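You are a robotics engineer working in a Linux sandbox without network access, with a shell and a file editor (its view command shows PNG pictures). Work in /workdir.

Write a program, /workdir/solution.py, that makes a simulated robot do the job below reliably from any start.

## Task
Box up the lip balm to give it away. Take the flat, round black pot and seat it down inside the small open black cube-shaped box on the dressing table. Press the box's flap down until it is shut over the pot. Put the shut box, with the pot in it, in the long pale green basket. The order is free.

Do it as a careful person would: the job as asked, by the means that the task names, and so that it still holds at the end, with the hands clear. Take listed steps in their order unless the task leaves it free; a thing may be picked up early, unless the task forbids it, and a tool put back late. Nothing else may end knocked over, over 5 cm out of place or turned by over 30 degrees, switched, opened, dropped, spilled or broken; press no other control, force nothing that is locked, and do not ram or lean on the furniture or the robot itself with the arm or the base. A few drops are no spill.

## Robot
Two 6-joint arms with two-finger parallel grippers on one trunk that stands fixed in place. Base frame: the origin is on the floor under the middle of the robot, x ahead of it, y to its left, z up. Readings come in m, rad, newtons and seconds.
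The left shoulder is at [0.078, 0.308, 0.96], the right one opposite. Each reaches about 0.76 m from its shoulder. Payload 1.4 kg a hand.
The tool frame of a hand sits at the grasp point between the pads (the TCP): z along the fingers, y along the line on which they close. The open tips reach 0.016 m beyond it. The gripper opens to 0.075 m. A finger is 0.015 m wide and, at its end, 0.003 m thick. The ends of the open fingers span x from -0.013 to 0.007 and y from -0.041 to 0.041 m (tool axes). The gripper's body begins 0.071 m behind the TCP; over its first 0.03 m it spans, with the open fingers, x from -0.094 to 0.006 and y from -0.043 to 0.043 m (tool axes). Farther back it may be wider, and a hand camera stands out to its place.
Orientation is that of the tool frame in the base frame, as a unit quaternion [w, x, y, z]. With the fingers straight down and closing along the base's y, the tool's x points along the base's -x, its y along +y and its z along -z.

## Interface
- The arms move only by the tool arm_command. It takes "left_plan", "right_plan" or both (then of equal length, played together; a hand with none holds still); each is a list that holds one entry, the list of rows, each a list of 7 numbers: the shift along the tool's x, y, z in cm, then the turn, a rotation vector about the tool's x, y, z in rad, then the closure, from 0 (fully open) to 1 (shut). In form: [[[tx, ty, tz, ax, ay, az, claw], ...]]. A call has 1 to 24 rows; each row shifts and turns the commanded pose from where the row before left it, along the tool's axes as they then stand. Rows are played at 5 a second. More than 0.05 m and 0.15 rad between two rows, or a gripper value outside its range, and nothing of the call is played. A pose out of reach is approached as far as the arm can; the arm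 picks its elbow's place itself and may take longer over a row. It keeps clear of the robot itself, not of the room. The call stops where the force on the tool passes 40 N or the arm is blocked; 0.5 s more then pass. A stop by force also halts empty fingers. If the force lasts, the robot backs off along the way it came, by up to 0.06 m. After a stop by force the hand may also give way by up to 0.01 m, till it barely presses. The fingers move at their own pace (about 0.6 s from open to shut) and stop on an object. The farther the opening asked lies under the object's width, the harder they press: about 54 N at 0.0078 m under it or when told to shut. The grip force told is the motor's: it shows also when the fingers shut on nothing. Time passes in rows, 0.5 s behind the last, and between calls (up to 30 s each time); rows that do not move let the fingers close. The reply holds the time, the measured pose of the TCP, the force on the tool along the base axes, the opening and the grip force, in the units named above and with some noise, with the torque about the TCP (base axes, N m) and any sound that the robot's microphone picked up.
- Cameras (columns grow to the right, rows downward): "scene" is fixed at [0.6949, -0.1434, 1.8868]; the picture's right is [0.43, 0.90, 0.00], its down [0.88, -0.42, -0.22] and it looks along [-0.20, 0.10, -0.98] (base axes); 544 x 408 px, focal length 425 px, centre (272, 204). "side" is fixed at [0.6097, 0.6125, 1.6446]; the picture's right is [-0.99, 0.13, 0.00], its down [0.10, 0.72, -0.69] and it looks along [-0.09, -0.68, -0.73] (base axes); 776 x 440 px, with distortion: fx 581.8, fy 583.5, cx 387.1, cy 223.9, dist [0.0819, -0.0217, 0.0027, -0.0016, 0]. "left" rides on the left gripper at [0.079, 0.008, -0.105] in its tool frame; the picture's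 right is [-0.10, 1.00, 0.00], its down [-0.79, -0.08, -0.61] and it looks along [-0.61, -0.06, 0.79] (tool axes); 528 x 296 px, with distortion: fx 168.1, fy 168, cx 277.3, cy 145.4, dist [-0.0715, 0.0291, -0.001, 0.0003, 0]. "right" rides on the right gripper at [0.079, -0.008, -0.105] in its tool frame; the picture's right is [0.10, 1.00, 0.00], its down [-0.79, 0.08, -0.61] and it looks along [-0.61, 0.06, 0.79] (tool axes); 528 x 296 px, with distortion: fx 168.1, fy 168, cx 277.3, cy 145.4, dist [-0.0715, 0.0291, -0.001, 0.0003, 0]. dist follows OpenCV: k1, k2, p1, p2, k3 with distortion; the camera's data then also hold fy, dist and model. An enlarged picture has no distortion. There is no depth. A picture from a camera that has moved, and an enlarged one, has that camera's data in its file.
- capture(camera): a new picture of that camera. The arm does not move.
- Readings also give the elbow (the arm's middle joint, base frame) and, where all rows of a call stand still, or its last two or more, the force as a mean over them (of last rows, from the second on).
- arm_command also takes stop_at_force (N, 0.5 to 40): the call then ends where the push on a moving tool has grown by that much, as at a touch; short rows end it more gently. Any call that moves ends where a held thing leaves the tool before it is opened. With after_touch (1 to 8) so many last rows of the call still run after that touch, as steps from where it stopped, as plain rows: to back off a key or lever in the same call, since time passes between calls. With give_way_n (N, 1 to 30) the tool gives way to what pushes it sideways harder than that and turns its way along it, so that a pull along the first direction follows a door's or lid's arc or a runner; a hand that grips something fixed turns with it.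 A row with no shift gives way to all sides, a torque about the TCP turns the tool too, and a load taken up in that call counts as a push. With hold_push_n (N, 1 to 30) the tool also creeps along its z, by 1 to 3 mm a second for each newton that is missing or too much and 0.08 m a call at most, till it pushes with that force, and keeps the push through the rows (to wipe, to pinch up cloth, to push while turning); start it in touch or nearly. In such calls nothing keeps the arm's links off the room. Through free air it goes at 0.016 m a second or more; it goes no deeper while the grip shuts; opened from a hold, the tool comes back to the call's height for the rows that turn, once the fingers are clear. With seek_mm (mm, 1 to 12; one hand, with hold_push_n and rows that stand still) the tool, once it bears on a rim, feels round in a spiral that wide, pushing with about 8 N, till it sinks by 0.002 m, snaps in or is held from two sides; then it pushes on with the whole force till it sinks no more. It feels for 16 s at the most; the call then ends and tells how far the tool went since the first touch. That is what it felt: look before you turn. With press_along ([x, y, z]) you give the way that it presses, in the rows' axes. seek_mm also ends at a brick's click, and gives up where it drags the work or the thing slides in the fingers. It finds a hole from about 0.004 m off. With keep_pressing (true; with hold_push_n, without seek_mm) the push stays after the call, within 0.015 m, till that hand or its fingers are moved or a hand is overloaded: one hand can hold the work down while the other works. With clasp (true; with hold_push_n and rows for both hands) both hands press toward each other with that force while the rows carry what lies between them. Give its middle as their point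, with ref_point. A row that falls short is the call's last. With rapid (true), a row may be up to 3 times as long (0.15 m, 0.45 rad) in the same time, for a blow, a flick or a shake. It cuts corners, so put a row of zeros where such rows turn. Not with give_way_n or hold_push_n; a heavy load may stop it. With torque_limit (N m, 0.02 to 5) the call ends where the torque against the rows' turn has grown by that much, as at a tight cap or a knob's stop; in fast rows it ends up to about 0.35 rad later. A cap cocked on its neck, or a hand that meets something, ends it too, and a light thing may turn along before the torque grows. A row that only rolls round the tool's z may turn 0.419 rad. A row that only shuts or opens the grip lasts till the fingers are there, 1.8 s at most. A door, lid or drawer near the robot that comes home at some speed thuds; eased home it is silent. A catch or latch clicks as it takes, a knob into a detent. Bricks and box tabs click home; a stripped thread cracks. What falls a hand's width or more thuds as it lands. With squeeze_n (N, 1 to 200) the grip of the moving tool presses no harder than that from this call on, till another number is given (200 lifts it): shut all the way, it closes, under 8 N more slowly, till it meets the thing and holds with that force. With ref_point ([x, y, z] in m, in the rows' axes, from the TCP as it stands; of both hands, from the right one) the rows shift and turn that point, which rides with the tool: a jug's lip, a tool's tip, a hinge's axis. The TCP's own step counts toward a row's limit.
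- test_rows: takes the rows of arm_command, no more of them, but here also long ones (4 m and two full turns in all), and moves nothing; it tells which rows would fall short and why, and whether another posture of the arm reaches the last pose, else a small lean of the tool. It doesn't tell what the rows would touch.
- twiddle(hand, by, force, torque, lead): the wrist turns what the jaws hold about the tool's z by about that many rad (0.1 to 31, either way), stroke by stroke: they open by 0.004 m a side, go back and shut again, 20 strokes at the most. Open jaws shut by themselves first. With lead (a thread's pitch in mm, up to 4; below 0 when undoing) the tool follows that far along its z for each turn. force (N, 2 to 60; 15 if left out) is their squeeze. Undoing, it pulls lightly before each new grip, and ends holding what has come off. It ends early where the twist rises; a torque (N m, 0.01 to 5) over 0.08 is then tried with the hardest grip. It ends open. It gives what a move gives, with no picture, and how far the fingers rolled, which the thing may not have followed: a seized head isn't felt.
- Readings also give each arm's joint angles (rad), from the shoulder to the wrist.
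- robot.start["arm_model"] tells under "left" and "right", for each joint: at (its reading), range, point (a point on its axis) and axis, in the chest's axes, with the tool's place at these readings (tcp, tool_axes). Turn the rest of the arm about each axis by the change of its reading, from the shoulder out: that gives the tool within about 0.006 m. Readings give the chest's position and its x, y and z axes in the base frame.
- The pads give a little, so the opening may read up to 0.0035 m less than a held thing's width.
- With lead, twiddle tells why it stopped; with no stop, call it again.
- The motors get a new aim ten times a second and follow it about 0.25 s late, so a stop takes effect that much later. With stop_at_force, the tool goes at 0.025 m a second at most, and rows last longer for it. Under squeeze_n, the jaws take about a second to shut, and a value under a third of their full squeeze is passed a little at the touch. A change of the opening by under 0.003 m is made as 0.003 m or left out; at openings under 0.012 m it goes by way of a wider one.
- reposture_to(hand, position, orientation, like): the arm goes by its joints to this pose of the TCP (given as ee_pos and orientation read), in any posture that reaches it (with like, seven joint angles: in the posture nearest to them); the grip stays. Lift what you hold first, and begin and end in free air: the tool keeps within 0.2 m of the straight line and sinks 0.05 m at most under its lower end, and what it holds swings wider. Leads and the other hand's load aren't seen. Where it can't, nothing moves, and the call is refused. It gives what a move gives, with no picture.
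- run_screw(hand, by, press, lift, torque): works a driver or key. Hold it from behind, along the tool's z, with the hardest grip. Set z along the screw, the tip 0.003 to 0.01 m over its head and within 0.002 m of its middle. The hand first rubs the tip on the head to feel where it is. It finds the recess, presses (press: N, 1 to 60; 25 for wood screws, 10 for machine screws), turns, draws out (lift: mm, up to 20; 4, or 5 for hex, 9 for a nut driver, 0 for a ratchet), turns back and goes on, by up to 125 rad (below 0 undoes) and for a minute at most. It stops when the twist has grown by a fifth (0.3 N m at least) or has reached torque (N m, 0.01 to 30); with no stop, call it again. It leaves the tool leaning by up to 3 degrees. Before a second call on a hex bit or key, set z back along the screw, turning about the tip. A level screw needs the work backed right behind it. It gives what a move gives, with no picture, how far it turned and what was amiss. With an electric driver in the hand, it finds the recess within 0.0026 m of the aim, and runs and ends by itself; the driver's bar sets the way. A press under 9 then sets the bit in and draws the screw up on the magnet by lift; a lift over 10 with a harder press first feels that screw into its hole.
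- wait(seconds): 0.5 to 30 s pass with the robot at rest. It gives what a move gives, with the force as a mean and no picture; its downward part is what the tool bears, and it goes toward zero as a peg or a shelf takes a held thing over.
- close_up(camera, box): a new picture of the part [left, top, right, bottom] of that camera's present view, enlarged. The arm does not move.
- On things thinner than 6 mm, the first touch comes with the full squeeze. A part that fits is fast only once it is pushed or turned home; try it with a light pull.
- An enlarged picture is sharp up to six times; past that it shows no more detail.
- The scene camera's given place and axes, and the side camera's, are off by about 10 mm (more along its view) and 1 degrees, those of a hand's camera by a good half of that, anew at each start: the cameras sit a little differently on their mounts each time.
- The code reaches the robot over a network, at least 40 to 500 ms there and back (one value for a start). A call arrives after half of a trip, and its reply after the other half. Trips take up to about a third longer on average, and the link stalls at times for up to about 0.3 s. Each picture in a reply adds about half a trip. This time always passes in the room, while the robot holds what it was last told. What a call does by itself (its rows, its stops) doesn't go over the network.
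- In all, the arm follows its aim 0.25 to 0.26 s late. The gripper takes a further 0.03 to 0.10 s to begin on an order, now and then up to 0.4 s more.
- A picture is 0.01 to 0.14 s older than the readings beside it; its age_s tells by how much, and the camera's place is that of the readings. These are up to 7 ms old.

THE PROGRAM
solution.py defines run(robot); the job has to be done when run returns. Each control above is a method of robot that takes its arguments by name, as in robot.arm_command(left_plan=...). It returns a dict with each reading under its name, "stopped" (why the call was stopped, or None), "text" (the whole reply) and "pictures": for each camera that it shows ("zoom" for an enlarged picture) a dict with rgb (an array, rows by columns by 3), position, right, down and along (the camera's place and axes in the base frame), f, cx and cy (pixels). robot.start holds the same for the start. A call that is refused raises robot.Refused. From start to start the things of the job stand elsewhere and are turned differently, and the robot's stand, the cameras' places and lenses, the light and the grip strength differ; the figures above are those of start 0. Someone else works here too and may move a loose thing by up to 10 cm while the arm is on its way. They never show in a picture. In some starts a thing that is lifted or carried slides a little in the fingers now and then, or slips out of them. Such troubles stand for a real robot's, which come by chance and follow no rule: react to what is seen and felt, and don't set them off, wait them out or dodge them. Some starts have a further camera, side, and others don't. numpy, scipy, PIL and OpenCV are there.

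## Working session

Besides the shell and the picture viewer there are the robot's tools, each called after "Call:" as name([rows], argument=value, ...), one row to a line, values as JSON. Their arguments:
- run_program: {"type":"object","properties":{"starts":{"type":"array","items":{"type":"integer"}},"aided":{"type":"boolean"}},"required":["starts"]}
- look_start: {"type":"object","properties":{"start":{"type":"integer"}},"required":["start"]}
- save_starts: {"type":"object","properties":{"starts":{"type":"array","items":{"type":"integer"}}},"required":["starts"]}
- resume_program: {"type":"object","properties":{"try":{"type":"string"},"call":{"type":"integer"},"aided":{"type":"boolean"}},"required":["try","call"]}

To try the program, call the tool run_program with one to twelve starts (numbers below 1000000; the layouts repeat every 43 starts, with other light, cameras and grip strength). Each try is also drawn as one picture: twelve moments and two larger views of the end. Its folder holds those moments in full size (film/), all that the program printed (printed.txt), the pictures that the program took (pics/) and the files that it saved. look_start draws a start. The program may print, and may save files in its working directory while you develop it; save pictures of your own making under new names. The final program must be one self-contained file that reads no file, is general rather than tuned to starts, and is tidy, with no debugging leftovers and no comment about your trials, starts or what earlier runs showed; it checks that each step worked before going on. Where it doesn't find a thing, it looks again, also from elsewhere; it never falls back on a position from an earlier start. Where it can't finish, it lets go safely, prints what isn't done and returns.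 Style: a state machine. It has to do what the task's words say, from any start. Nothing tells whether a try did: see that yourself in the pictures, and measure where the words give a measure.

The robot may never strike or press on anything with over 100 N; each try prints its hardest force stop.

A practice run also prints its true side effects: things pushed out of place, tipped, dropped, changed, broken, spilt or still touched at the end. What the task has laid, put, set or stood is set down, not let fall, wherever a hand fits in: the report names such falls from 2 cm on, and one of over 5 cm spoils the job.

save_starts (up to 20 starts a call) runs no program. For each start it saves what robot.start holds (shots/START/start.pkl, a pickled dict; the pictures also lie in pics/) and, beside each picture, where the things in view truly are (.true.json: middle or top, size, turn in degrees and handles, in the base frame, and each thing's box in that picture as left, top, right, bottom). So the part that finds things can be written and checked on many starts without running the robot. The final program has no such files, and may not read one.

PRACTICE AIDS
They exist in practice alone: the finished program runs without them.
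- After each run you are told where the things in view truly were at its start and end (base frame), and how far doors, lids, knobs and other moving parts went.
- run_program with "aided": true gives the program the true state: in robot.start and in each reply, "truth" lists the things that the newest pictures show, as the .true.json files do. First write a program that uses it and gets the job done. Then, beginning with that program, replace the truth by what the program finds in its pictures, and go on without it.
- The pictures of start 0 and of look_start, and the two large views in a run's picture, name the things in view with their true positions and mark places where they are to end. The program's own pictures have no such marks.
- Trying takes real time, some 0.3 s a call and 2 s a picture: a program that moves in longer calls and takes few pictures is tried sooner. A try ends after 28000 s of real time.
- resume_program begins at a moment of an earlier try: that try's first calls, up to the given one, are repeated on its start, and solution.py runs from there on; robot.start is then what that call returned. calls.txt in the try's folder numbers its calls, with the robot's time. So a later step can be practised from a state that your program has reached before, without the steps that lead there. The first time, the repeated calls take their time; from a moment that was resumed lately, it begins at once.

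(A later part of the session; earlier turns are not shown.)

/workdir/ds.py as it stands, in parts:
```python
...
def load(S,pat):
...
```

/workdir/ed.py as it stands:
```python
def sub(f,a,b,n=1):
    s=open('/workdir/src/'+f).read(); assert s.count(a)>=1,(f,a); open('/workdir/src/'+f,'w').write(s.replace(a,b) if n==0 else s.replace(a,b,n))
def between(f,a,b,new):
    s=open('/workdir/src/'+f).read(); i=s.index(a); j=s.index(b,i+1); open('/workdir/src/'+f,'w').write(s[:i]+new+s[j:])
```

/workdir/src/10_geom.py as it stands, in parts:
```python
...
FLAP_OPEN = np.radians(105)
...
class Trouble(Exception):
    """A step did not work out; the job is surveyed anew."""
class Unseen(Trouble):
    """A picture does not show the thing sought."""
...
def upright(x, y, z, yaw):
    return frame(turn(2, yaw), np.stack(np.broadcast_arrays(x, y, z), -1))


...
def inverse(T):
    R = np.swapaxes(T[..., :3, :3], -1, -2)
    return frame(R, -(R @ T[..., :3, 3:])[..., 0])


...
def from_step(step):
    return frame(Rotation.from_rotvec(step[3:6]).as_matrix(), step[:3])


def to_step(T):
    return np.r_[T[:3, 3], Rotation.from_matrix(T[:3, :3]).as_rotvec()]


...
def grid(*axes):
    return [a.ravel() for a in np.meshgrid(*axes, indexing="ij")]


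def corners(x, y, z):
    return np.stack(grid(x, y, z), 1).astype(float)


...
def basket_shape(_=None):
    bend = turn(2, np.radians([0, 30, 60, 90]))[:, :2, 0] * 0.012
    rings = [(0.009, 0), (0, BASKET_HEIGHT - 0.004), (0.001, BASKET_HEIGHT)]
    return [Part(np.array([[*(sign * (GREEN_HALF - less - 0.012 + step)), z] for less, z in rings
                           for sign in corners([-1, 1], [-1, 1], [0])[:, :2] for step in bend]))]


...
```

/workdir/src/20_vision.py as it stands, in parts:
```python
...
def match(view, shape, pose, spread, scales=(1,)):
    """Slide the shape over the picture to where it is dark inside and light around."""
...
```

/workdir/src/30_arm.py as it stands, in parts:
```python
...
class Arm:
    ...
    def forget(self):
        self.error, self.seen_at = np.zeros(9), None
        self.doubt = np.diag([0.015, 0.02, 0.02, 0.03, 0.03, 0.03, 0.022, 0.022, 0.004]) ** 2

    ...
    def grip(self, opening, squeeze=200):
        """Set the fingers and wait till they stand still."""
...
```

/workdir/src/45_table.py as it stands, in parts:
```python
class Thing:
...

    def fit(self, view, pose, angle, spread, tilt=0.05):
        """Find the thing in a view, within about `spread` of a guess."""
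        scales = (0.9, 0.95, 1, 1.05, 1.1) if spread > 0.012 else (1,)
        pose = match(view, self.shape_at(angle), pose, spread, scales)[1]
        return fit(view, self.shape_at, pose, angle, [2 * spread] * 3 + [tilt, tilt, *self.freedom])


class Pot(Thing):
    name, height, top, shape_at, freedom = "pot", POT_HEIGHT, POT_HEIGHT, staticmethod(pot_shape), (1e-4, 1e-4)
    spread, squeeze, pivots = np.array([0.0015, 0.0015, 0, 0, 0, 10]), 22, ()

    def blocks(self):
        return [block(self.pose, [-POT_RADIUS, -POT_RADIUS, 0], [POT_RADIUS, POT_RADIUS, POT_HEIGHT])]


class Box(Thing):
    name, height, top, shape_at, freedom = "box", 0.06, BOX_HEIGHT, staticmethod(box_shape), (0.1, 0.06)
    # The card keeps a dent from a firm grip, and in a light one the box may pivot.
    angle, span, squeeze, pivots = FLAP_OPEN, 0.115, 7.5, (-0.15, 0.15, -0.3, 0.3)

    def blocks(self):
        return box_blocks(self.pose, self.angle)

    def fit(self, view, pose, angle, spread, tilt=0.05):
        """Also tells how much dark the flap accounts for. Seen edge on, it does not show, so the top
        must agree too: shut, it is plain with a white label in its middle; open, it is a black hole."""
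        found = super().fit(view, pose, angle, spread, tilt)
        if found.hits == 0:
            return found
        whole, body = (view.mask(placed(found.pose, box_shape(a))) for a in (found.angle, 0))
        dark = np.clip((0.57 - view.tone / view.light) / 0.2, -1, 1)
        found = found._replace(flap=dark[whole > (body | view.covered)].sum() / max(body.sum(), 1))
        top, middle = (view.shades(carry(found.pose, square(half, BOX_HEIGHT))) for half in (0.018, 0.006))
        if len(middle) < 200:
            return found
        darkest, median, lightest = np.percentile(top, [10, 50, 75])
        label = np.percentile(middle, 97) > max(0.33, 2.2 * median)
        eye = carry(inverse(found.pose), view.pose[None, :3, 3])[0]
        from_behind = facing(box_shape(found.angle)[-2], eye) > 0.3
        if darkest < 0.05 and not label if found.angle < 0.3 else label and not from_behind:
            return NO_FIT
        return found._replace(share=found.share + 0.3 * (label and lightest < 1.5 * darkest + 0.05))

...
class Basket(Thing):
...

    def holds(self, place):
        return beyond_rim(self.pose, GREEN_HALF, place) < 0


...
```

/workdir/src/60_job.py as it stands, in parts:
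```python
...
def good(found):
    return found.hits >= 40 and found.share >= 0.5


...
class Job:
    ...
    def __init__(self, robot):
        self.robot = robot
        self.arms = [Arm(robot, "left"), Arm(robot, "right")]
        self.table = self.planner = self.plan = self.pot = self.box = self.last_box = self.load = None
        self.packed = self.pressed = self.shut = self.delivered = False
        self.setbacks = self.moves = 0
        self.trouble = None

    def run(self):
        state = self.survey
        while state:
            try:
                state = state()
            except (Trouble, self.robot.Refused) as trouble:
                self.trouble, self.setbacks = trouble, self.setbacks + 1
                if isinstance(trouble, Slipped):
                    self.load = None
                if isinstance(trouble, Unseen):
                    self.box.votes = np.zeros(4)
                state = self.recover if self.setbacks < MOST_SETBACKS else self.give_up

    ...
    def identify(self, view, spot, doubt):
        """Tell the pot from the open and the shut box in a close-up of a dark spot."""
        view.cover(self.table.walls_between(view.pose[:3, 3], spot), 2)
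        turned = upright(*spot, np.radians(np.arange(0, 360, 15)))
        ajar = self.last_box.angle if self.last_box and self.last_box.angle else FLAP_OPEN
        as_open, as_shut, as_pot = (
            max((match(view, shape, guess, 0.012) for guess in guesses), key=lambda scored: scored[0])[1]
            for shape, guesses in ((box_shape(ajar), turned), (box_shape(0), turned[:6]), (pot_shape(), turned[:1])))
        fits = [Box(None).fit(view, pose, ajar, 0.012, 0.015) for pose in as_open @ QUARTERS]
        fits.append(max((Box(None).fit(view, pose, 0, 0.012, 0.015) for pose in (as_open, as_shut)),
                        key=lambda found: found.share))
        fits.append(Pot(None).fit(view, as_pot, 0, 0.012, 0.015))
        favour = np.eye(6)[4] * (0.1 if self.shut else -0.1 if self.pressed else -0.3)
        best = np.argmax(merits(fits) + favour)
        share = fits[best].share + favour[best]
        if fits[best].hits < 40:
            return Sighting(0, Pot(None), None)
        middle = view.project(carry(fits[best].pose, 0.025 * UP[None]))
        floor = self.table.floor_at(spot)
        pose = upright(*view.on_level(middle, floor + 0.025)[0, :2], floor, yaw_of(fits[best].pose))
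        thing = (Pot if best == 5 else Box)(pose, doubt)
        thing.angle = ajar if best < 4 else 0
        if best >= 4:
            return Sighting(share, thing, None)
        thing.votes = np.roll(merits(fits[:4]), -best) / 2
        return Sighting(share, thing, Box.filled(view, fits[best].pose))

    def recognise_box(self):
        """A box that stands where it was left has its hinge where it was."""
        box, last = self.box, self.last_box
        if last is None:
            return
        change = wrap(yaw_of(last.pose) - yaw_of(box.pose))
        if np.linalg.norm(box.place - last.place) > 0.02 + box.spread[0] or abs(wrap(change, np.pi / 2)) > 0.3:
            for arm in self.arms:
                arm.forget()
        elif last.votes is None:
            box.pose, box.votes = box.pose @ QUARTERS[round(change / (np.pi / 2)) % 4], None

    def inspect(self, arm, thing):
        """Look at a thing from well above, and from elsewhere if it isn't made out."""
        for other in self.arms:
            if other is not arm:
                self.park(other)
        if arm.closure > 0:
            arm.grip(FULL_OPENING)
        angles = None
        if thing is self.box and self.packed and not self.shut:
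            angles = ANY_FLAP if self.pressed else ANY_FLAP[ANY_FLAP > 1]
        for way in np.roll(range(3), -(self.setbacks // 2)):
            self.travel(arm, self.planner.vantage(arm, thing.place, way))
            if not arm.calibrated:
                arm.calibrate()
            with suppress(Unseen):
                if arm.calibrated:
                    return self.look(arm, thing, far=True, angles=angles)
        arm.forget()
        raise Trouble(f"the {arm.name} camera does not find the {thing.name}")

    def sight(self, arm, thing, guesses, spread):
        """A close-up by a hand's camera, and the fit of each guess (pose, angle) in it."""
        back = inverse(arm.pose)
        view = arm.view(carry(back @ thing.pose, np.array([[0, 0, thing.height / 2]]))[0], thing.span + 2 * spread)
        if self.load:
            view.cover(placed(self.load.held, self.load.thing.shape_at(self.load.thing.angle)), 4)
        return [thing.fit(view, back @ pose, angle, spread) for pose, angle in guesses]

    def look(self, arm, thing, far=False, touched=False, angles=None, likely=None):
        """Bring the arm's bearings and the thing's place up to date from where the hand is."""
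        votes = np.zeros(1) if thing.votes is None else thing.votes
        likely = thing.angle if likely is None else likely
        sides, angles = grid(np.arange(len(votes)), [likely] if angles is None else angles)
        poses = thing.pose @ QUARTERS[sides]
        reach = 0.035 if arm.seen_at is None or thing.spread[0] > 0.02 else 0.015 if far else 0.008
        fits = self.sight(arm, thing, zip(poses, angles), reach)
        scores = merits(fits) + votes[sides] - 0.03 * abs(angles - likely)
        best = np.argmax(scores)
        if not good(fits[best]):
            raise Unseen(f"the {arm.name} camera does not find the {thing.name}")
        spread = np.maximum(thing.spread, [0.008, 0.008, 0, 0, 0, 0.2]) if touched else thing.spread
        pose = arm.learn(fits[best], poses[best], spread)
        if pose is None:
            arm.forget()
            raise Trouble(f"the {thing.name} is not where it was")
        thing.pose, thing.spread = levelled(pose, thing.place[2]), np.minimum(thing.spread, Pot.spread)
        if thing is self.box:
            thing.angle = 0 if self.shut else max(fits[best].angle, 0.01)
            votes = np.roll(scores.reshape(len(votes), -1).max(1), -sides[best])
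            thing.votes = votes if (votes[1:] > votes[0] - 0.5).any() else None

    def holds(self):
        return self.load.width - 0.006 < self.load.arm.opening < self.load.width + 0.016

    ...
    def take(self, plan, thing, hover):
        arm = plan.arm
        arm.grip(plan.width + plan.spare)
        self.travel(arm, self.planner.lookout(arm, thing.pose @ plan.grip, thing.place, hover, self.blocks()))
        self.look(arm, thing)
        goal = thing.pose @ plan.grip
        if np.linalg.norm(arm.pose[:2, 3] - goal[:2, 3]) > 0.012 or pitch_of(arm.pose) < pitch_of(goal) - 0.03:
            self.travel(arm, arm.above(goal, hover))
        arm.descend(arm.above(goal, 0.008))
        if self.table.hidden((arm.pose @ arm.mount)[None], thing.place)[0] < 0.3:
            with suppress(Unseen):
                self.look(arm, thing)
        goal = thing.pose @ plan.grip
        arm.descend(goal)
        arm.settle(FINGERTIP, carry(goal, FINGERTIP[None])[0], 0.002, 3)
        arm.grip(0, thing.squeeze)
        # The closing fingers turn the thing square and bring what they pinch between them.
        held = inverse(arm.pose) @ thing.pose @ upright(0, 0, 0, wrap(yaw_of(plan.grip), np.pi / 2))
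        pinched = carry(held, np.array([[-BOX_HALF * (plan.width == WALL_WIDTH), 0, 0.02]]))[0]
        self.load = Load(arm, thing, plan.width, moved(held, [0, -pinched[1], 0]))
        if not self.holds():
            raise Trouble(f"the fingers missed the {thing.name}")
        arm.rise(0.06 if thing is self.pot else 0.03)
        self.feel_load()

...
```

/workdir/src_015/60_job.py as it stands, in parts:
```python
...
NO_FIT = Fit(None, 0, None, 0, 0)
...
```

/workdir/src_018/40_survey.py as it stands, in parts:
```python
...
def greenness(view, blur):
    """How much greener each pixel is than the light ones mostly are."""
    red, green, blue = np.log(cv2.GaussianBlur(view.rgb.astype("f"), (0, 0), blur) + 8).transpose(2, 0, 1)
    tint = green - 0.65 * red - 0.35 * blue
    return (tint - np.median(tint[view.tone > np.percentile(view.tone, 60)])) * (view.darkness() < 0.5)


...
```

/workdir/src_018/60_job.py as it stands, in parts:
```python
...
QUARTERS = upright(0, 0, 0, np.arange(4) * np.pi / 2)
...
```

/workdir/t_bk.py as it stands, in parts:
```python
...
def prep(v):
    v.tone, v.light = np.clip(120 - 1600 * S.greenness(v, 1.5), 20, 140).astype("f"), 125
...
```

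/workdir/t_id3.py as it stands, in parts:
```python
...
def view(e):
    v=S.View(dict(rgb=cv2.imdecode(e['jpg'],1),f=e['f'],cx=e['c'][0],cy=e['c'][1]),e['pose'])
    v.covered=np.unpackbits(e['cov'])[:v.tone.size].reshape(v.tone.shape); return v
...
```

```bash
cd /workdir && cat src/50_plan.py; cat src/x_log.py; cat t_bk.py; cat mk.sh tr.sh ed.py
```

```text
# ------------------------------------------------------------------ planning
# A plan's cost grows as reach and clearance get tight; it is infinite where they give out.

SPARE, TIGHT_SPARE, LET_GO = 0.028, 0.011, 0.008
Plan = namedtuple("Plan", "cost arm grip width spare goal", defaults=[np.inf, None, None, None, SPARE, None])
PITCHES = np.radians([10, 20, 25, 30, 35, 40, 45, 50, 55, 60, 65])
SWINGS = np.radians(np.arange(-60, 61, 10))
SKEWS = np.radians([0, -10, 10, -20, 20, -30, 30])
TILTS = np.radians([0, -5, 5, -10, 10, -16, 16])
ONE_MOVE = 1.5
POT_DEPTH = 0.015
POT_HOVER, BOX_HOVER, BASKET_HOVER, SEAT_HOVER = 0.05, 0.035, 0.07, 0.085


def hand_points(opening):
    """Points all over the fingers, the gripper's body and its camera."""
    levels = np.array([16, 13, 7, 1, -5, -11, -20, -29, -38, -50, -62]) / 1000
    _, front, back, inner, outer = (np.interp(-levels, -FINGER[:, 0], column) for column in FINGER.T)
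    fingers = [np.stack([front + (back - front) * part, side * (opening / 2 + face), levels], 1)
               for part in (0, 0.3, 0.65, 1) for face in (inner, outer) for side in (-1, 1)]
    body = corners([-0.094, -0.045, 0.006], np.linspace(-1, 1, 5) * (opening / 2 + 0.03), [-0.071, -0.1])
    stalk = corners([0.02, 0.04, 0.06], [-0.01, 0.01], [-0.116])
    camera = corners([0.073, 0.097], [-0.019, 0, 0.019], [-0.129, -0.105])
    return np.vstack(fingers + [body, stalk, camera])


def laden(grip, opening):
    """The hand's points together with those of its load, save for the load's foot."""
    sides = [-BOX_HALF, 0, BOX_HALF]
    return np.vstack([hand_points(opening), carry(inverse(grip), corners(sides, sides, [0.012, BOX_HEIGHT]))])


def hand_at(x, y, z, heading, pitch):
    """The tool's pose with the fingertips' lowest corner at this place."""
    R = tool_axes(heading, pitch)
    return frame(R, np.stack(np.broadcast_arrays(x, y, z), -1) - R @ FINGERTIP)


def pitch_of(T):
    return np.pi - tilt_of(T)


def pinch(margin, plenty):
    return np.where(margin > 0.0015, np.maximum(plenty / np.maximum(margin, 0.0015) - 1, 0), np.inf)


def cheapest(plans):
    return min(plans, key=lambda plan: plan.cost, default=Plan())


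def pot_grip(heading, pitch, depth=POT_DEPTH, short=0.0015):
    return hand_at(-short * np.cos(heading), -short * np.sin(heading), POT_HEIGHT - depth, heading, pitch)


def box_grips(width):
    """Kinds of grip across the box or on one wall, heading along x, and a cost for each."""
    if width == WALL_WIDTH:
        pitch, height, inset = grid(PITCHES, [0.029, 0.032, 0.035], [0, 0.004, 0.008])
        return hand_at(inset, 0, height, 0, pitch), (pitch / 1.2) ** 2 + height * 60 + 2 * (height > 0.033)
    tips = np.vstack([corners([-0.008, 0, 0.008], [0], [0.018, 0.026, 0.032]), corners([-0.015], [0], [0.032, 0.035])])
    pitch, tip = grid(PITCHES, np.arange(len(tips)))
    inset, _, height = tips[tip].T
    liking = (pitch / 1.2) ** 2 + ((height - 0.022) / 0.012) ** 2 + (inset / 0.012) ** 2
    return hand_at(inset, 0, height, 0, pitch), liking


def flap_path(angle):
    """Where the fingertip goes, in the box's frame: behind the flap and round with it till it is shut."""
    arc = [HINGE + 0.037 * flap_axes(a)[0] for a in np.linspace(angle, 0, int(angle / 0.2) + 2)]
    behind = flap_axes(angle)[1]
    return np.array([arc[0] + 0.018 * np.r_[behind[:2], max(behind[2], 0.1)]] + arc)


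class Planner:
    def __init__(self, table):
        self.table, self.placings = table, {}

    def rate(self, arm, poses, points, blocks, hover, plenty=0.012, slack=0):
        """The cost of coming down to each of these poses from `hover` above it."""
        poses = np.stack([arm.above(poses, hover * part) for part in (0, 0.3, 1)], 1)
        cost = pinch(arm.joints_for(poses)[1].min(1), plenty)
        for some in np.array_split(np.flatnonzero(cost < np.inf), len(cost) // 300 + 1):
            gaps = self.table.gaps(carry(poses[some], points), blocks)
            cost[some] += pinch(gaps.min(1) + slack, 0.01).sum(1)
        return cost + (wrap(yaw_of(poses[:, 0]) + np.pi - arm.bearing(poses[:, 0, :3, 3])) / 1.2) ** 2

    def route(self, arm, goal, points, blocks):
        """Joint angles on the way to a goal, with the shoulder raised no more than it takes to keep clear."""
        best = -np.inf, None
        for first, last in sorted(zip(*grid(*[[0, 0.04, 0.08, 0.13, 0.2, 0.3]] * 2)), key=sum):
            stops = np.array([arm.q, arm.q - SHOULDER * first, goal - SHOULDER * last, goal])
            poses = arm.pose_at(np.vstack([np.linspace(a, b, n) for a, b, n in zip(stops, stops[1:], (5, 40, 5))]))
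            gaps = self.table.gaps(carry(poses, points), blocks)
            away = np.linalg.norm(poses[:, None, :2, 3] - poses[[0, -1], :2, 3], axis=-1)
            needed = np.minimum((gaps[[0, -1]] + 0.15 * away[..., None]).min(1), 0.022)
            best = max(best, ((gaps - needed).min(), stops[1:]), key=lambda pair: pair[0])
            if best[0] > -0.002:
                break
        return best[1]

    @staticmethod
    def vantage(arm, place, way):
        """A pose from which the hand's camera has a good view of a place; there are three ways."""
        back, height, pitch, swing = [(0.09, 0.13, 0.5, 0), (0.05, 0.15, 0.3, 0.5), (0.12, 0.12, 0.65, -0.5)][way]
        heading, more = arm.bearing(place) + swing, np.arange(0, 0.3, 0.01)
        poses = hand_at(place[0] - (back + more) * np.cos(heading), place[1] - (back + more) * np.sin(heading),
                        TABLE + height, heading, pitch + more)
        return poses[np.minimum(arm.joints_for(poses)[1], 0.012).argmax()]

    def lookout(self, arm, pose, place, hover, blocks):
        """A pose over this one, and much like it, from which the hand's camera has a clear view of a place."""
        up, back, nod = grid(np.linspace(0, 0.075, 6), np.linspace(0, 0.06, 5), np.linspace(0, 0.48, 7))
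        over, heading = arm.above(pose, hover), yaw_of(pose) + np.pi
        x, y, z = carry(over, FINGERTIP[None])[0]
        poses = hand_at(x - back * np.cos(heading), y - back * np.sin(heading), z + up, heading, pitch_of(over) - nod)
        joints, room = arm.joints_for(poses)
        gaps = self.table.gaps(carry(poses, hand_points(arm.opening)), blocks)
        cost = abs(joints - arm.joints_for(pose)[0]).sum(1) + 4 * self.table.hidden(poses @ arm.mount, place)
        return poses[np.argmin(cost + pinch(room, 0.003) + pinch(gaps, 0.004).sum(1))]

    def take_pot(self, arm, pot, blocks):
        """The best grip on the pot for each pitch. Near a wall the fingers open less and reach less far."""
        swing, pitch = grid(np.radians(np.arange(-100, 101, 10)), PITCHES)
        heading, plans = arm.bearing(pot[:3, 3]) + swing - yaw_of(pot), []
        usual, shallow = pot_grip(heading, pitch), pot_grip(heading, pitch, 0.012, 0.004)
        for grips, spare, slack, extra in ((usual, SPARE, 0, 0), (usual, TIGHT_SPARE, 0, 2), (shallow, TIGHT_SPARE, 0.003, 6)):
            points = np.vstack([hand_points(POT_WIDTH + spare), hand_points(POT_WIDTH + spare / 3)])
            costs = self.rate(arm, pot @ grips, points, blocks, POT_HOVER, slack=slack) + ((pitch - 0.5) / 0.5) ** 2 + extra
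            plans += [Plan(cost, arm, grip, POT_WIDTH, spare) for cost, grip in zip(costs, grips)]
        return [cheapest(plans[first::len(PITCHES)]) for first in range(len(PITCHES))]

    def seat_pot(self, arm, box, angle, pitches=PITCHES):
        """The best way down into the box, as a heading in the box's frame, for each pitch."""
        swing, pitch = grid(SWINGS, pitches)
        heading = arm.bearing(box[:3, 3]) + swing - yaw_of(box)
        poses = box @ raised(pot_grip(heading, pitch), BOX_HEIGHT + POT_DEPTH - POT_HEIGHT + 0.002)
        cost = self.rate(arm, poses, hand_points(POT_WIDTH + LET_GO), box_blocks(box, angle)[:1], SEAT_HOVER, 0.02)
        cost[cost < np.inf] += 5 * self.table.hidden(poses[cost < np.inf] @ arm.mount, box[:3, 3])
        cost = (cost + 2 * swing ** 2).reshape(len(SWINGS), -1)
        return cost.min(0), heading.reshape(cost.shape)[cost.argmin(0), 0]

    def pack(self, arm, takings, box, angle):
        seatings = self.seat_pot(arm, box, angle)[0]
        return cheapest(plan._replace(cost=plan.cost + 2 * cost) for plan, cost in zip(takings, seatings))

    def shut(self, arm, box, angle):
        """How to hold the closed fingers that press the flap down; `grip` is their path."""
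        swing, pitch = grid(SWINGS[::2], PITCHES[1:])
        tips = flap_path(angle)
        paths = hand_at(*tips.T, (arm.bearing(box[:3, 3]) + swing - yaw_of(box))[:, None], pitch[:, None])
        points = hand_points(0.002)
        cost = np.maximum(self.rate(arm, box @ paths[:, 0], points, box_blocks(box, angle), BOX_HOVER),
                          self.rate(arm, box @ paths[:, -1], points, [], BOX_HOVER)) + ((pitch - 0.5) / 0.5) ** 2
        return Plan(cost.min(), arm, paths[cost.argmin()])

    def take_box(self, arm, box, angle, blocks, extra=0):
        """The best grip on the box for each face and pitch. From the side, an open
        flap is in the way of a grip across the box, so the front wall is pinched."""
        plans = []
        for face in range(4):
            width = WALL_WIDTH if face % 2 and angle > 0 else BOX_WIDTH
            kinds, liking = box_grips(width)
            grips = upright((width - BOX_WIDTH) / 2, 0, 0, face * np.pi / 2 + SKEWS) @ kinds[:, None]
            cost = self.rate(arm, box @ grips.reshape(-1, 4, 4), hand_points(width + SPARE),
                             box_blocks(box, angle, width == WALL_WIDTH) + blocks, BOX_HOVER)
            cost = cost.reshape(len(kinds), -1) + (liking + extra)[:, None] + (SKEWS / 0.14) ** 2
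            for c, poses in zip(cost.reshape(len(PITCHES), -1), grips.reshape(len(PITCHES), -1, 4, 4)):
                plans.append(Plan(c.min(), arm, poses[c.argmin()], width))
        return [plan for plan in plans if plan.cost < np.inf]

    def put_in_basket(self, way):
        """Where in the basket the box is best set down when held this way."""
        along, side, askew, drop = grid(np.linspace(-0.075, 0.075, 7), np.arange(4) * np.pi / 2,
                                        np.radians([0, -9, 9]), [0, 0.012])
        goals = self.table.basket.pose @ upright(along, 0, BASKET_FLOOR + drop, side + askew)
        cost = self.rate(way.arm, goals @ way.grip, laden(way.grip, BOX_WIDTH + LET_GO), [], BASKET_HOVER) + 250 * drop
        return way._replace(cost=way.cost + cost.min(), goal=goals[cost.argmin()])

    def put_back(self, way, origin, blocks):
        """Where to set a load down again: where it came from, or on bare table near there."""
        goals = np.concatenate([origin[None], self.stands([], {})[0]])
        far = np.linalg.norm(goals[:, :2, 3] - origin[:2, 3], axis=1) / 0.05
        some = np.argsort(far + pinch(way.arm.joints_for(goals @ way.grip)[1], 0.012))[:60]
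        cost = far[some] + self.rate(way.arm, goals[some] @ way.grip, laden(way.grip, way.width + LET_GO), blocks, BOX_HOVER)
        return way._replace(cost=way.cost + cost.min(), goal=goals[some[cost.argmin()]])

    def deliver(self, arm, box):
        if arm not in self.placings:
            self.placings[arm] = np.array([self.put_in_basket(Plan(0, arm, grip)).cost for grip in box_grips(BOX_WIDTH)[0]])
        if self.placings[arm].min() == np.inf:
            return Plan()
        return cheapest(self.take_box(arm, box, 0, [], self.placings[arm]))

    @property
    def least_placing(self):
        return min((cost.min() for cost in self.placings.values()), default=0)

    def work_left(self, arms, takings, box, angle):
        """The cost of the rest of the job, were the box to stand here."""
        cost = cheapest(self.pack(arm, takings[arm], box, angle) for arm in takings).cost if takings else 0
        if cost < np.inf and angle > 0:
            cost += cheapest(self.shut(arm, box, angle) for arm in arms).cost
        return cost + cheapest(self.deliver(arm, box) for arm in arms).cost if cost < np.inf else cost

    def stands(self, arms, takings):
        """Poses for the box on bare table, and a rough cost of working on it there."""
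        x, y, yaw = grid(np.arange(0.36, 0.75, 0.015), np.arange(-0.4, 0.4, 0.02), np.radians(np.arange(0, 360, 15)))
        poses = upright(x, y, TABLE, yaw)
        places = poses[:, :3, 3]
        free = self.table.free_around(places)
        rough = 2 * pinch(free - 0.037, 0.02) + np.maximum(0.1 - free, 0) * 10
        for arm in arms:
            rough = rough + (np.maximum(np.linalg.norm(places[:, :2] - arm.base[:2], axis=1) - 0.54, 0) / 0.06) ** 2
        if takings:
            packer = min(takings, key=lambda arm: cheapest(takings[arm]).cost)
            rough = rough + (wrap(yaw - packer.bearing(places)) / 0.7) ** 2
        return poses[rough < 40], rough[rough < 40]

    def move_box(self, arms, takings, box, angle, blocks):
        grips = [plan for arm in arms for plan in self.take_box(arm, box, angle, blocks)]
        return self.best_stand(arms, takings, grips, angle, blocks) if grips else Plan()

    def best_stand(self, arms, takings, grips, angle, blocks):
        """Where to carry the box with one of these grips, for the rest of the job to go best."""
        goals, rough = self.stands(arms, takings)
        estimate = np.array([plan.cost + pinch(plan.arm.joints_for(goals @ plan.grip)[1], 0.012) for plan in grips])
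        points, plans = [laden(plan.grip, plan.width + SPARE) for plan in grips], []
        for index in np.argsort(estimate.min(0) + rough)[:600]:
            goal = goals[index]
            costs = {i: grips[i].cost + self.rate(grips[i].arm, (goal @ grips[i].grip)[None], points[i], blocks, BOX_HOVER)[0]
                     for i in estimate[:, index].argsort()[:5]}
            carrying = cheapest(grips[i]._replace(cost=cost, goal=goal) for i, cost in costs.items())
            if carrying.cost < np.inf:
                # A poor stand is no dead end: the box can be moved on from there.
                rest = min(self.work_left(arms, takings, goal, angle), self.least_placing + ONE_MOVE * 3 + rough[index])
                plans.append(carrying._replace(cost=carrying.cost + rough[index] / 2 + rest))
            if len(plans) == 20:
                break
        return cheapest(plans)


# ---- dev logging (not part of the final program)
import pickle,sys,time,traceback
np.set_printoptions(precision=1,suppress=True,linewidth=200)
U=np.array([1000,1000,1000,57.3,57.3,57.3]); IMS=[]; LOG=[]; DEV={'truth':{}}
def draw(view,shape,pose,covered):
    im=(255*(view.rgb/255)**.6).astype('u1').copy()
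    try:
        w,n,_=outline(view,shape,pose); P=view.project(carry(pose,w@np.vstack([p.points for p in shape]))); o,c=find_edges(view,P,n,2.5)
        for p,oo,cc in zip(P,o,c): cv2.circle(im,(int(p[0]+.5),int(p[1]+.5)),1,(0,255,0) if cc and abs(oo)<.9 else (255,0,0) if cc else (0,100,255),-1)
    except Exception as e: pass
    return im
def note(im,text):
    im=cv2.resize(im,(int(im.shape[1]*222/im.shape[0]),222),interpolation=cv2.INTER_AREA)[:,:396].copy(); cv2.putText(im,f'{len(IMS)} {text}',(4,14),0,.5,(255,255,0),1); IMS.append(im)
def dump():
    for k in range(0,len(IMS),30):
        ims=IMS[k:k+30]; M=np.zeros((222*((len(ims)+4)//5),396*5,3),'u1')
        for i,im in enumerate(ims): M[222*(i//5):222*(i//5+1),396*(i%5):396*(i%5)+im.shape[1]]=im
        cv2.imwrite(f'm{k//30}.jpg',M[...,::-1])
    pickle.dump(LOG,open('log.pkl','wb'))
FITS=[]; _fit=fit
def fit(view,shape_at,pose,angle,spread):
    F=_fit(view,shape_at,pose,angle,spread); FITS.append((view,shape_at,pose,angle,view.covered,F if F.hits else None,view.pose)); return F
def flush(tag):
    views=[]
    for f in FITS:
        if not any(f[0] is v for v in views): views.append(f[0])
    for v in views:
        fs=[f for f in FITS if f[0] is v]; b=max(fs,key=lambda f:f[5].share if f[5] else -1); F=b[5]
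        print('    #%d %s'%(len(IMS),tag),' '.join('%.2f'%f[5].share if f[5] else '-' for f in fs),('hits %d fl %.0f sd %s'%(F.hits,np.degrees(F.angle),np.sqrt(np.diag(F.doubt))[:3]*1000)) if F else '')
        LOG.append(dict(n=len(IMS),tag=tag,jpg=cv2.imencode('.png',v.rgb)[1],f=v.f,c=v.centre+.5,pose=v.pose,cov=np.packbits(b[4]),guess=[(f[2],f[3]) for f in fs],fit=F and tuple(F),truth=dict(DEV['truth'])))
        note(draw(v,b[1](F.angle if F else b[3]),F.pose if F else b[2],b[4]),tag)
    FITS.clear()
def tr():
    T=DEV['truth']; return ' '.join('%s=%s'%(k.split()[-1],T[k].get('now') if 'flap' in k else (T[k].get('centre'),T[k].get('yaw'),T[k].get('tilt'))) for k in('lip balm pot','lip balm box','lip balm box flap') if k in T)
def dd(T,arm): return 'p%.0f sw%.0f'%(np.degrees(pitch_of(T)),np.degrees(wrap(yaw_of(T)+np.pi-arm.bearing(T[:3,3]))))
def hook(cls,name,before=None,after=None):
    f=getattr(cls,name)
    def g(self,*a,**k):
        if before: before(self,*a,**k)
        try: r=f(self,*a,**k)
        except Exception as e:
            flush(name)
            if not getattr(e,'told',0): print('  !! %s in %s: %s'%(type(e).__name__,name,e)); e.told=1
            raise
        if after: after(self,r,*a,**k)
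        return r
    g.__name__=name; setattr(cls,name,g)
for n in('survey','search','get_bearings','choose','move_box','fetch_pot','seat_pot','shut_flap','deliver','recover','give_up','finish'):
    hook(Job,n,lambda j,n=n:print(n.upper(),'t=%.0f real=%.0f'%(DEV.get('t',0),time.time()-DEV['t0']),('%s %.1f w=%s'%(j.plan.arm.name,j.plan.cost,j.plan.width)) if n in('move_box','fetch_pot','shut_flap','deliver') else ''))
def _id(j,r,*a):
    flush('scene'); b=j.box; print('  pot',j.pot and j.pot.place*1000,'box',b and (b.place*1000,round(np.degrees(yaw_of(b.pose))),round(np.degrees(b.angle)),b.votes is not None and b.votes*100),'packed',j.packed,'shut',j.shut,'|',tr())
hook(Job,'spot_things',after=_id)
_fil=Box.filled
def _filled(v,p): print('    filled %.3f'%np.median(np.r_[0,v.shades(carry(p,square(.008,POT_HEIGHT)))])); return _fil(v,p)
Box.filled=staticmethod(_filled)
hook(Arm,'calibrate',after=lambda a,r:flush('cal '+a.name))
hook(Job,'sight',after=lambda j,r,arm,th,*a:flush(arm.name[0]+' '+th.name))
hook(Arm,'learn',lambda a,F,M,sp:print('      miss',to_step(inverse(M)@a.pose@F.pose)*U,'yaw %.0f'%np.degrees(yaw_of(M))))
def _fl(j): DEV['h']=j.load.held
def _fl2(j,r):
    flush('held'); g=inverse(j.load.held); print('      slid',to_step(inverse(DEV['h'])@j.load.held)*U,'tip',carry(g,FINGERTIP[None])[0]*1000,'pitch %.0f'%np.degrees(pitch_of(g)),'w %.1f'%(j.load.arm.opening*1000),tr())
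hook(Job,'feel_load',_fl,_fl2)
hook(Job,'take',lambda j,p,th,h:print('  take',th.name,dd(th.pose@p.grip,p.arm),'tip',carry(p.grip,FINGERTIP[None])[0]*1000))
hook(Job,'set_down',lambda j,p,h,m:print('  set_down',p.goal[:3,3]*1000,dd(p.goal@p.grip,j.load.arm),'cost %.1f tilt %.0f'%(p.cost,np.degrees(pitch_of(p.grip)-pitch_of(inverse(j.load.held))))))
hook(Job,'let_go',lambda j,*a,**k:print('  let_go at',(j.load.arm.pose@j.load.held)[:3,3]*1000,'in box',(inverse(j.box.pose)@j.load.arm.pose@j.load.held)[:3,3]*1000))
def _st(a,r,p,t,w,n,short=0): m=a.steer(p,t)-SHOULDER*short; print('      settle',r,np.array([m[3]*200,m[4]*200,m[1]*550]),'calls',DEV['n']-DEV['n0'])
hook(Arm,'settle',lambda a,*k:DEV.update(n0=DEV['n']),_st)
def _dip(a,r,x): j=DEV['job']; print('      dip %.1f'%(x*1000),'lead %.0f'%(a.lead[1]*1000),(inverse(j.box.pose)@a.pose@(j.load.held[:,3] if j.load else np.r_[FINGERTIP,1]))[:3]*1000,a.clicked)
hook(Arm,'dip',after=_dip)
def _lp(j,r): F=LOG[-1]['fit']; print('      lowered',r,F and to_step(inverse(F[0])@j.load.held)[:3]*1000,'box moved',F and to_step(inverse(j.box.pose)@j.load.arm.pose@F[0])*U,tr())
hook(Job,'lower_pot',after=_lp)
hook(Job,'over_box',after=lambda j,r:print('  over_box',dd(r,j.load.arm),'hinge rel %.0f'%np.degrees(wrap(yaw_of(j.box.pose)-yaw_of(r)-np.pi))))
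def _g0(a,*k): DEV['p0']=a.pose
def _g1(a,r,o,*k):
    if o==0: print('      grip moved hand',(a.pose[:3,3]-DEV['p0'][:3,3])*1000)
hook(Arm,'grip',_g0,_g1)
class Spy:
    def __init__(s,r): s.r=r; s.start=r.start; s.Refused=r.Refused
    def __getattr__(s,n):
        def g(**k):
            r=getattr(s.r,n)(**k); DEV['n']+=1
            if 't' in r: DEV['t']=r['t']
            if 'truth' in r and r.get('pictures'): DEV['truth']={t['name']:t for t in r['truth']}
            if n=='capture': LOG.append(dict(tag='capture',pic=r['pictures']['scene'],fit=None,truth=dict(DEV['truth'])))
            if n=='arm_command':
                ex=[l for l in r['text'].split('\n') if not l.startswith(('t:','left_','right_','chest')) and 'joints allow' not in l]
                if ex: print('   says',ex)
            return r
        return g
def run(robot):
    out=sys.stdout; sys.stdout=open('out.txt','w',buffering=1); DEV.update(t0=time.time(),n=0)
    try: DEV['job']=j=Job(Spy(robot)); j.run()
    except Exception: traceback.print_exc(file=sys.stdout)
    finally: flush('end'); dump(); print('setbacks',j.setbacks,'moves',j.moves,'delivered',j.delivered,'calls',DEV['n'],file=out)
import sys,solution as S,ds,numpy as np,re,pickle,cv2
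from multiprocessing import Pool
import t_id3 as T
np.set_printoptions(precision=1,suppress=True,linewidth=200)
def prep(v):
    v.tone, v.light = np.clip(120 - 1600 * S.greenness(v, 1.5), 20, 140).astype("f"), 125
def best(e):
    """reference: many starts"""
    v=T.view(e); prep(v); g=e['guess'][0][0]; rng=np.random.default_rng(0); B=S.NO_FIT
    for k in range(60):
        s=(g if k<40 or not B.hits else B.pose)@S.from_step(rng.normal(size=6)*[.012,.008,.008,.01,.01,.03]*(1 if k<40 else .4))
        F=S.fit(v,S.basket_shape,s,0,[.02]*3+[.03,.03,.1,1e-4])
        if F.hits*F.share>B.hits*B.share: B=F
    return B.pose,B.hits,B.share
def load():
    E=[]
    for e in ds.load(S,'0[12][0-9]_*'):
        if e['tag'][2:]=='basket' and e['run']>'016': del e['view']; E.append(e)
    return E
if __name__=='__main__':
    E=load(); R=Pool(2).map(best,E); pickle.dump((E,R),open('/tmp/bk.pkl','wb'))
    for e,r in zip(E,R):
        d=S.to_step(S.inverse(r[0])@e['fit'][0])[:3]*1000
        if abs(d).max()>6 or r[2]<.6: print(e['run'],e['n'],e['fit'][3],'%.2f'%e['fit'][4],r[1],'%.2f'%r[2],d)
    print(len(E))
#!/bin/bash
cd /workdir; ./build.sh 10_geom.py 20_vision.py 30_arm.py 40_survey.py 45_table.py 50_plan.py 60_job.py "$@" && python3 -c "import solution"
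#!/bin/bash
# compact trace: states and troubles
for d in runs/$1_start${2:-*}; do echo "== $d"; awk '/^[A-Z_]+ t=/{ if($1!="SURVEY"&&$1!="RECOVER"&&$1!="CHOOSE") printf "%s ", tolower($1) (NF>3?"("substr($4,1,1)" "$5")":"") } /!!/{sub(/^ *!! /,""); printf "\n   !%d %s\n", NR, substr($0,1,130)} /^Done|^Not done|Traceback/{print substr($0,1,80)}' $d/out.txt | awk '{k=$0; sub(/![0-9]+ /,"",k); if(!(k in s)||s[k]<2) print; s[k]++}'; done
def sub(f,a,b,n=1):
    s=open('/workdir/src/'+f).read(); assert s.count(a)>=1,(f,a); open('/workdir/src/'+f,'w').write(s.replace(a,b) if n==0 else s.replace(a,b,n))
def between(f,a,b,new):
    s=open('/workdir/src/'+f).read(); i=s.index(a); j=s.index(b,i+1); open('/workdir/src/'+f,'w').write(s[:i]+new+s[j:])
```

```bash
cd /workdir && cp -r src src_020 && ./mk.sh && ls -la /tmp/bk.pkl && cat t_id3.py | head -30 && cat ds.py && cat > t_bk2.py <<'EOF'
import sys,solution as S,ds,numpy as np,re,pickle,cv2,time
from multiprocessing import Pool
import t_id3 as T, t_bk as B
np.set_printoptions(precision=1,suppress=True,linewidth=200)
E,R=pickle.load(open('/tmp/bk.pkl','rb'))
def variant(a):
    i,seed,mode=a; e=E[i]; v=T.view(e); B.prep(v); ref=R[i][0]; rng=np.random.default_rng(seed*1000+i)
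    g=ref@S.from_step(rng.normal(size=6)*[.010,.010,.005,.015,.015,.03])
    t=time.process_time()
    sp=[.03]*3+[.05,.05,.1,1e-4]
    if mode==0:
        p=S.match(v,S.basket_shape(),g,.015,(0.9,0.95,1,1.05,1.1))[1]; F=S.fit(v,S.basket_shape,p,0,sp)
    else:
        sh={1:S.corners([-.015,0,.015],[-.012,0,.012],[0]),2:S.corners([-.024,-.008,.008,.024],[-.016,0,.016],[-.006,.006]),3:S.corners([-.02,0,.02],[-.02,-.007,.007,.02],[0])}[mode]
        fs=[S.fit(v,S.basket_shape,g@S.upright(*s,0),0,sp) for s in sh]
        F=max(fs,key=lambda f:f.hits*f.share)
        if F.hits: F=max([F,S.fit(v,S.basket_shape,F.pose,0,sp)],key=lambda f:f.hits*f.share)
    if not F.hits: return 999,0,0,0
    return abs(S.to_step(S.inverse(ref)@F.pose)[:3]).max()*1000,F.hits,F.share,time.process_time()-t
if __name__=='__main__':
    for mode in (0,1,2,3):
        r=np.array(Pool(2).map(variant,[(i,s,mode) for i in range(len(E)) for s in range(2)]))
        ok=(r[:,1]>=25)&(r[:,2]>=.5)
        print(mode,'n',len(r),'good',ok.sum(),'good&>6mm',(ok&(r[:,0]>6)).sum(),'good&>12',(ok&(r[:,0]>12)).sum(),'median',np.median(r[:,0]),'t',r[:,3].mean())
        if mode==2:
            for k in np.flatnonzero(~ok|(r[:,0]>8)): print('  ',E[k//2]['run'],E[k//2]['n'],r[k]*[1,1,100,1],R[k//2][1:])
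EOF
export OMP_NUM_THREADS=1 OPENBLAS_NUM_THREADS=1; python3 t_bk2.py
```

```text
-rw-r--r-- 1 agent agent 23813573 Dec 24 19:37 /tmp/bk.pkl
import sys,solution as S,ds,types,numpy as np,pickle,os,time,cv2
from multiprocessing import Pool
np.set_printoptions(precision=2,suppress=True,linewidth=200)
def cases(pat):
    seen=set()
    for e in ds.load(S,pat):
        if e['tag']!='scene' or e['cap'] is None: continue
        v=e['view'](); h,w=v.tone.shape; T=e['truth']
        if 'lip balm box' not in T or 'lip balm box flap' not in T: continue
        spot=np.r_[e['guess'][-1][0][:2,3],S.TABLE] if 0 else v.on_level([[w/2,h/2]],S.TABLE+.025)[0]-[0,0,.025]
        d={k:np.linalg.norm(spot[:2]-T[k]['centre'][:2]) for k in('lip balm box','lip balm pot') if k in T}
        shut=T['lip balm box flap']['now']<5; inb=T['lip balm box']['centre'][2]>.772
        kind=('basket' if inb else 'shut' if shut else 'box') if d['lip balm box']<.04 else 'pot' if d.get('lip balm pot',1)<.04 else 'other' if min(d.values())>.09 else None
        cam='scene' if v.pose[2,3]>1.75 else 'side' if v.pose[2,3]>1.4 else 'hand'
        key=(e['run'].split('_')[1],kind,tuple(np.round(spot[:2]/.012)),d.get('lip balm pot',1)<.04,cam)
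        if key in seen or kind is None: continue
        seen.add(key); e=dict(e); del e['view']
        yield dict(e=e,kind=kind,cam=cam,spot=spot,shut=shut,full=d.get('lip balm pot',1)<.04)
def view(e):
    v=S.View(dict(rgb=cv2.imdecode(e['jpg'],1),f=e['f'],cx=e['c'][0],cy=e['c'][1]),e['pose'])
    v.covered=np.unpackbits(e['cov'])[:v.tone.size].reshape(v.tone.shape); return v
def table(p):
    v=S.View(p,S.camera_pose(p)); t=S.Table(v); t.basket=S.Basket(S.find_green_basket(v,t.inward>0)[1]); return t
def one(c):
    e,kind,shut=c['e'],c['kind'],c['shut']; v=view(e); T=e['truth']
    j=types.SimpleNamespace(last_box=None,shut=shut,pressed=shut,table=table(e['cap']))
    t=time.process_time(); s=S.Job.identify(j,v,c['spot'],0); t=time.process_time()-t
    got=s.thing.name+('0' if s.thing.angle==0 and s.thing.name=='box' else '')
    ye=abs(np.degrees(S.wrap(S.yaw_of(s.thing.pose)-np.radians(T['lip balm box']['yaw']+90),np.pi/2 if shut else 2*np.pi))) if s.share and kind in('box','shut','basket') else 0
    return got,s.share,ye,s.filled,t
# dataset of logged views
import pickle,glob,cv2,numpy as np
def load(S,pat):
    for d in sorted(glob.glob(f'/workdir/runs/{pat}')):
        try: L=pickle.load(open(d+'/log.pkl','rb'))
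        except Exception: continue
        cap=None
        for e in L:
            if e['tag']=='capture': cap=e['pic']
            if e['tag']=='scene': e['cap']=cap
            if 'jpg' in e:
                e['run']=d.split('/')[-1]
                e['view']=lambda e=e:S.View(dict(rgb=cv2.imdecode(e['jpg'],1),f=e['f'],cx=e['c'][0],cy=e['c'][1]),e['pose'])
                yield e
0 n 194 good 184 good&>6mm 41 good&>12 26 median 0.3094036477696753 t 0.037594710376288636
1 n 194 good 191 good&>6mm 15 good&>12 10 median 0.22965907412952208 t 0.12441258407731959
2 n 194 good 192 good&>6mm 16 good&>12 12 median 0.2182097467085288 t 0.3193443181752577
   016_start5 51 [ 8.4 86.  76.8  0.3] (106, np.float64(0.9724770642201835))
   017_start5 37 [19.8 51.  37.8  0.3] (113, np.float64(0.8308823529411765))
   018_start11 40 [19.3 25.  24.   0.3] (106, np.float64(0.9380530973451328))
   018_start14 48 [21.8 88.  58.7  0.3] (85, np.float64(0.7264957264957265))
   018_start14 52 [27.8 47.  95.9  0.3] (47, np.float64(0.9591836734693877))
   019_start23 41 [32.9 52.  85.2  0.3] (50, np.float64(0.8771929824561403))
   019_start27 42 [68.5 45.  65.2  0.3] (53, np.float64(0.9814814814814815))
   020_start20 31 [12.1 96.  75.6  0.3] (94, np.float64(0.7899159663865546))
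   020_start36 40 [21.  30.  78.9  0.3] (40, np.float64(1.0))
   020_start36 40 [28.9 39.  97.5  0.3] (40, np.float64(1.0))
   020_start36 48 [14.4 39.  92.9  0.3] (40, np.float64(1.0))
   020_start36 48 [21.5 40.  95.2  0.3] (40, np.float64(1.0))
   020_start36 57 [ 8.6 37.  94.9  0.3] (40, np.float64(0.975609756097561))
   020_start37 28 [40.4 99.  66.   0.4] (88, np.float64(0.7394957983193278))
   020_start37 33 [40.6 38.  86.4  0.3] (41, np.float64(0.9111111111111111))
   020_start37 36 [14.7 95.  63.3  0.3] (96, np.float64(0.6666666666666666))
3 n 194 good 193 good&>6mm 22 good&>12 17 median 0.22011651477601457 t 0.17118531840721646
```

```bash
cd /workdir && python3 - <<'EOF'
from ed import *
# A
between('45_table.py','''    def fit(self, view, pose, angle, spread, tilt=0.05):
        view.tone''','    def holds(self, place)','''    def fit(self, view, pose, angle, spread, tilt=0.05):
        """Goes by tint. The slots and the inside show many edges, so the fit is begun from several places."""
        view.tone, view.light = np.clip(120 - 1600 * greenness(view, 1.5), 20, 140).astype("f"), 125
        starts = pose @ upright(*grid([0, -0.015, 0.015], [0, -0.012, 0.012]), 0, 0)
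        fits = [self.refine(view, start, angle, spread, tilt) for start in starts]
        return max(fits + [super().fit(view, pose, angle, spread, tilt)], key=lambda found: found.hits * found.share)

''')
sub('45_table.py','''        pose = match(view, self.shape_at(angle), pose, spread, scales)[1]
        return fit(view, self.shape_at, pose, angle, [2 * spread] * 3 + [tilt, tilt, *self.freedom])
''','''        return self.refine(view, match(view, self.shape_at(angle), pose, spread, scales)[1], angle, spread, tilt)

    def refine(self, view, pose, angle, spread, tilt):
        return fit(view, self.shape_at, pose, angle, [2 * spread] * 3 + [tilt, tilt, *self.freedom])
''')
sub('60_job.py','found.hits >= 40 and found.share >= 0.5','found.hits >= 30 and found.share >= 0.5')
# B
sub('60_job.py','''                if isinstance(trouble, Unseen):
                    self.box.votes = np.zeros(4)
''','')
sub('60_job.py','''        self.load = None
        return self.survey

    def give_up''','''        self.load = None
        if isinstance(self.trouble, Unseen):
            self.box.votes = np.zeros(4)
            for arm in self.arms:
                arm.forget()
        return self.survey

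    def give_up''')
sub('60_job.py','''        arm.forget()
        raise Trouble(f"the {arm.name} camera does not find the {thing.name}")''','''        raise Unseen(f"the {arm.name} camera does not find the {thing.name}")''')
sub('60_job.py','''            arm.forget()
            raise Trouble(f"the {thing.name} is not where it was")''','''            raise Unseen(f"the {thing.name} is not where it was")''')
sub('60_job.py','def sight(self, arm, thing, guesses, spread):','def sight(self, arm, thing, guesses, spread, tilt=0.05):')
sub('60_job.py','thing.fit(view, back @ pose, angle, spread) for','thing.fit(view, back @ pose, angle, spread, tilt) for')
sub('60_job.py','touched=False, angles=None, likely=None):','touched=False, angles=None, likely=None, tilt=0.05):')
sub('60_job.py','zip(poses, angles), reach)','zip(poses, angles), reach, tilt)')
sub('60_job.py','''            with suppress(Unseen):
                self.look(arm, thing)
''','''            with suppress(Unseen):
                self.look(arm, thing, tilt=0.004)
''')
# C
sub('45_table.py','''        if darkest < 0.05 and not label if found.angle < 0.3 else label and not from_behind:
            return NO_FIT
''','''        looks_open = darkest < 0.05 and not label and self.angle > 0
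        looks_shut = label and not from_behind
        if looks_open if found.angle < 0.3 else looks_shut:
            return NO_FIT
''')
sub('60_job.py','''        fits = [Box(None).fit(view, pose, ajar, 0.012, 0.015) for pose in as_open @ QUARTERS]
        fits.append(max((Box(None).fit(view, pose, 0, 0.012, 0.015) for pose in (as_open, as_shut)),
                        key=lambda found: found.share))
''','''        box = self.last_box or Box(None)
        fits = [box.fit(view, pose, ajar, 0.012, 0.015) for pose in as_open @ QUARTERS]
        fits.append(max((box.fit(view, pose, 0, 0.012, 0.015) for pose in (as_open, as_shut)),
                        key=lambda found: found.share))
''')
# D
sub('45_table.py','spread, squeeze, pivots = np.array([0.0015, 0.0015, 0, 0, 0, 10]), 22, ()','spread, squeezes, pivots = np.array([0.0015, 0.0015, 0, 0, 0, 10]), (22,), ()')
sub('45_table.py','''    # The card keeps a dent from a firm grip, and in a light one the box may pivot.
    angle, span, squeeze, pivots = FLAP_OPEN, 0.115, 7.5, (-0.15, 0.15, -0.3, 0.3)''','''    # The card keeps a dent from a firm grip, so the fingers meet it slowly; in a light one the box may pivot.
    angle, span, squeezes, pivots = FLAP_OPEN, 0.115, (7.5, 13), (-0.15, 0.15, -0.3, 0.3)''')
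sub('60_job.py','''        arm.grip(0, thing.squeeze)
''','''        for squeeze in thing.squeezes:
            arm.grip(0, squeeze)
''')
EOF
./mk.sh x_log.py && echo ok
```

```text
ok
```

```bash
cd /workdir && python3 - <<'EOF'
from ed import *
sub('60_job.py','''        favour = np.eye(6)[4] * (0.1 if self.shut else -0.1 if self.pressed else -0.3)
''','''        favour = np.eye(6)[4] * np.select([self.shut, self.pressed, self.packed], [0.1, -0.1, -0.3], -1)
''')
EOF
./mk.sh && sed -i 's/j=types.SimpleNamespace(last_box=None,shut=shut,pressed=shut,table=table(e\[.cap.\]))/lb=S.Box(None); lb.angle=0; j=types.SimpleNamespace(last_box=lb if shut else None,shut=bool(shut),pressed=bool(shut),packed=bool(c["full"] and kind!="pot"),table=table(e["cap"]))/' t_id3.py && export OMP_NUM_THREADS=1 OPENBLAS_NUM_THREADS=1 && time python3 t_id3.py '0[12][0789]_*' | tail -30; ./mk.sh x_log.py
```

```text
017_start9 48 side basket box0 0.55 yaw 5 None True
017_start9 50 side basket pot 0.00 yaw 0 None True
018_start17 59 side basket box 0.36 yaw 5 None True
018_start17 63 hand basket pot 0.00 yaw 0 None True
019_start28 27 scene pot box 0.99 yaw 0 True True
020_start29 0 scene box box 0.69 yaw 90 False False
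020_start32 51 scene basket box0 0.62 yaw 8 None True
020_start32 52 scene basket box0 0.62 yaw 8 None True
020_start32 54 side basket box0 0.71 yaw 9 None True
020_start32 57 side basket pot 0.00 yaw 0 None True
020_start37 100 scene shut box 0.61 yaw 30 True True
020_start37 102 side shut box0 1.06 yaw 30 None True
020_start37 108 scene shut box 0.65 yaw 30 True True
020_start37 124 side shut box0 1.08 yaw 33 None True
020_start37 125 side shut box0 1.08 yaw 33 None True
020_start37 133 scene basket box 0.55 yaw 21 True True
020_start37 135 side basket box0 0.78 yaw 20 None True
('hand', 'basket') 3 [0.   0.   1.4  1.69] t 0.3
('hand', 'box') 6 [0.76 0.76 0.97 1.19] t 0.3
('hand', 'other') 16 [0.   0.   0.   0.59] t 0.3
('scene', 'basket') 37 [0.55 0.93 1.32 1.66] t 0.3
('scene', 'box') 138 [0.69 0.96 1.15 1.52] t 0.3
('scene', 'other') 39 [0.   0.   0.   0.54] t 0.3
('scene', 'pot') 42 [0.85 0.91 1.03 1.19] t 0.3
('scene', 'shut') 38 [0.61 1.28 1.42 1.66] t 0.3
('side', 'basket') 9 [0.   0.   0.71 1.41] t 0.4
('side', 'box') 1 [0.94 0.94 0.94 0.94] t 0.4
('side', 'other') 10 [0.   0.   0.   0.59] t 0.4
('side', 'pot') 4 [0.81 0.81 0.88 0.89] t 0.4
('side', 'shut') 3 [1.06 1.06 1.08 1.08] t 0.4
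real	2m53.288s
user	5m26.489s
sys	0m1.313s
```

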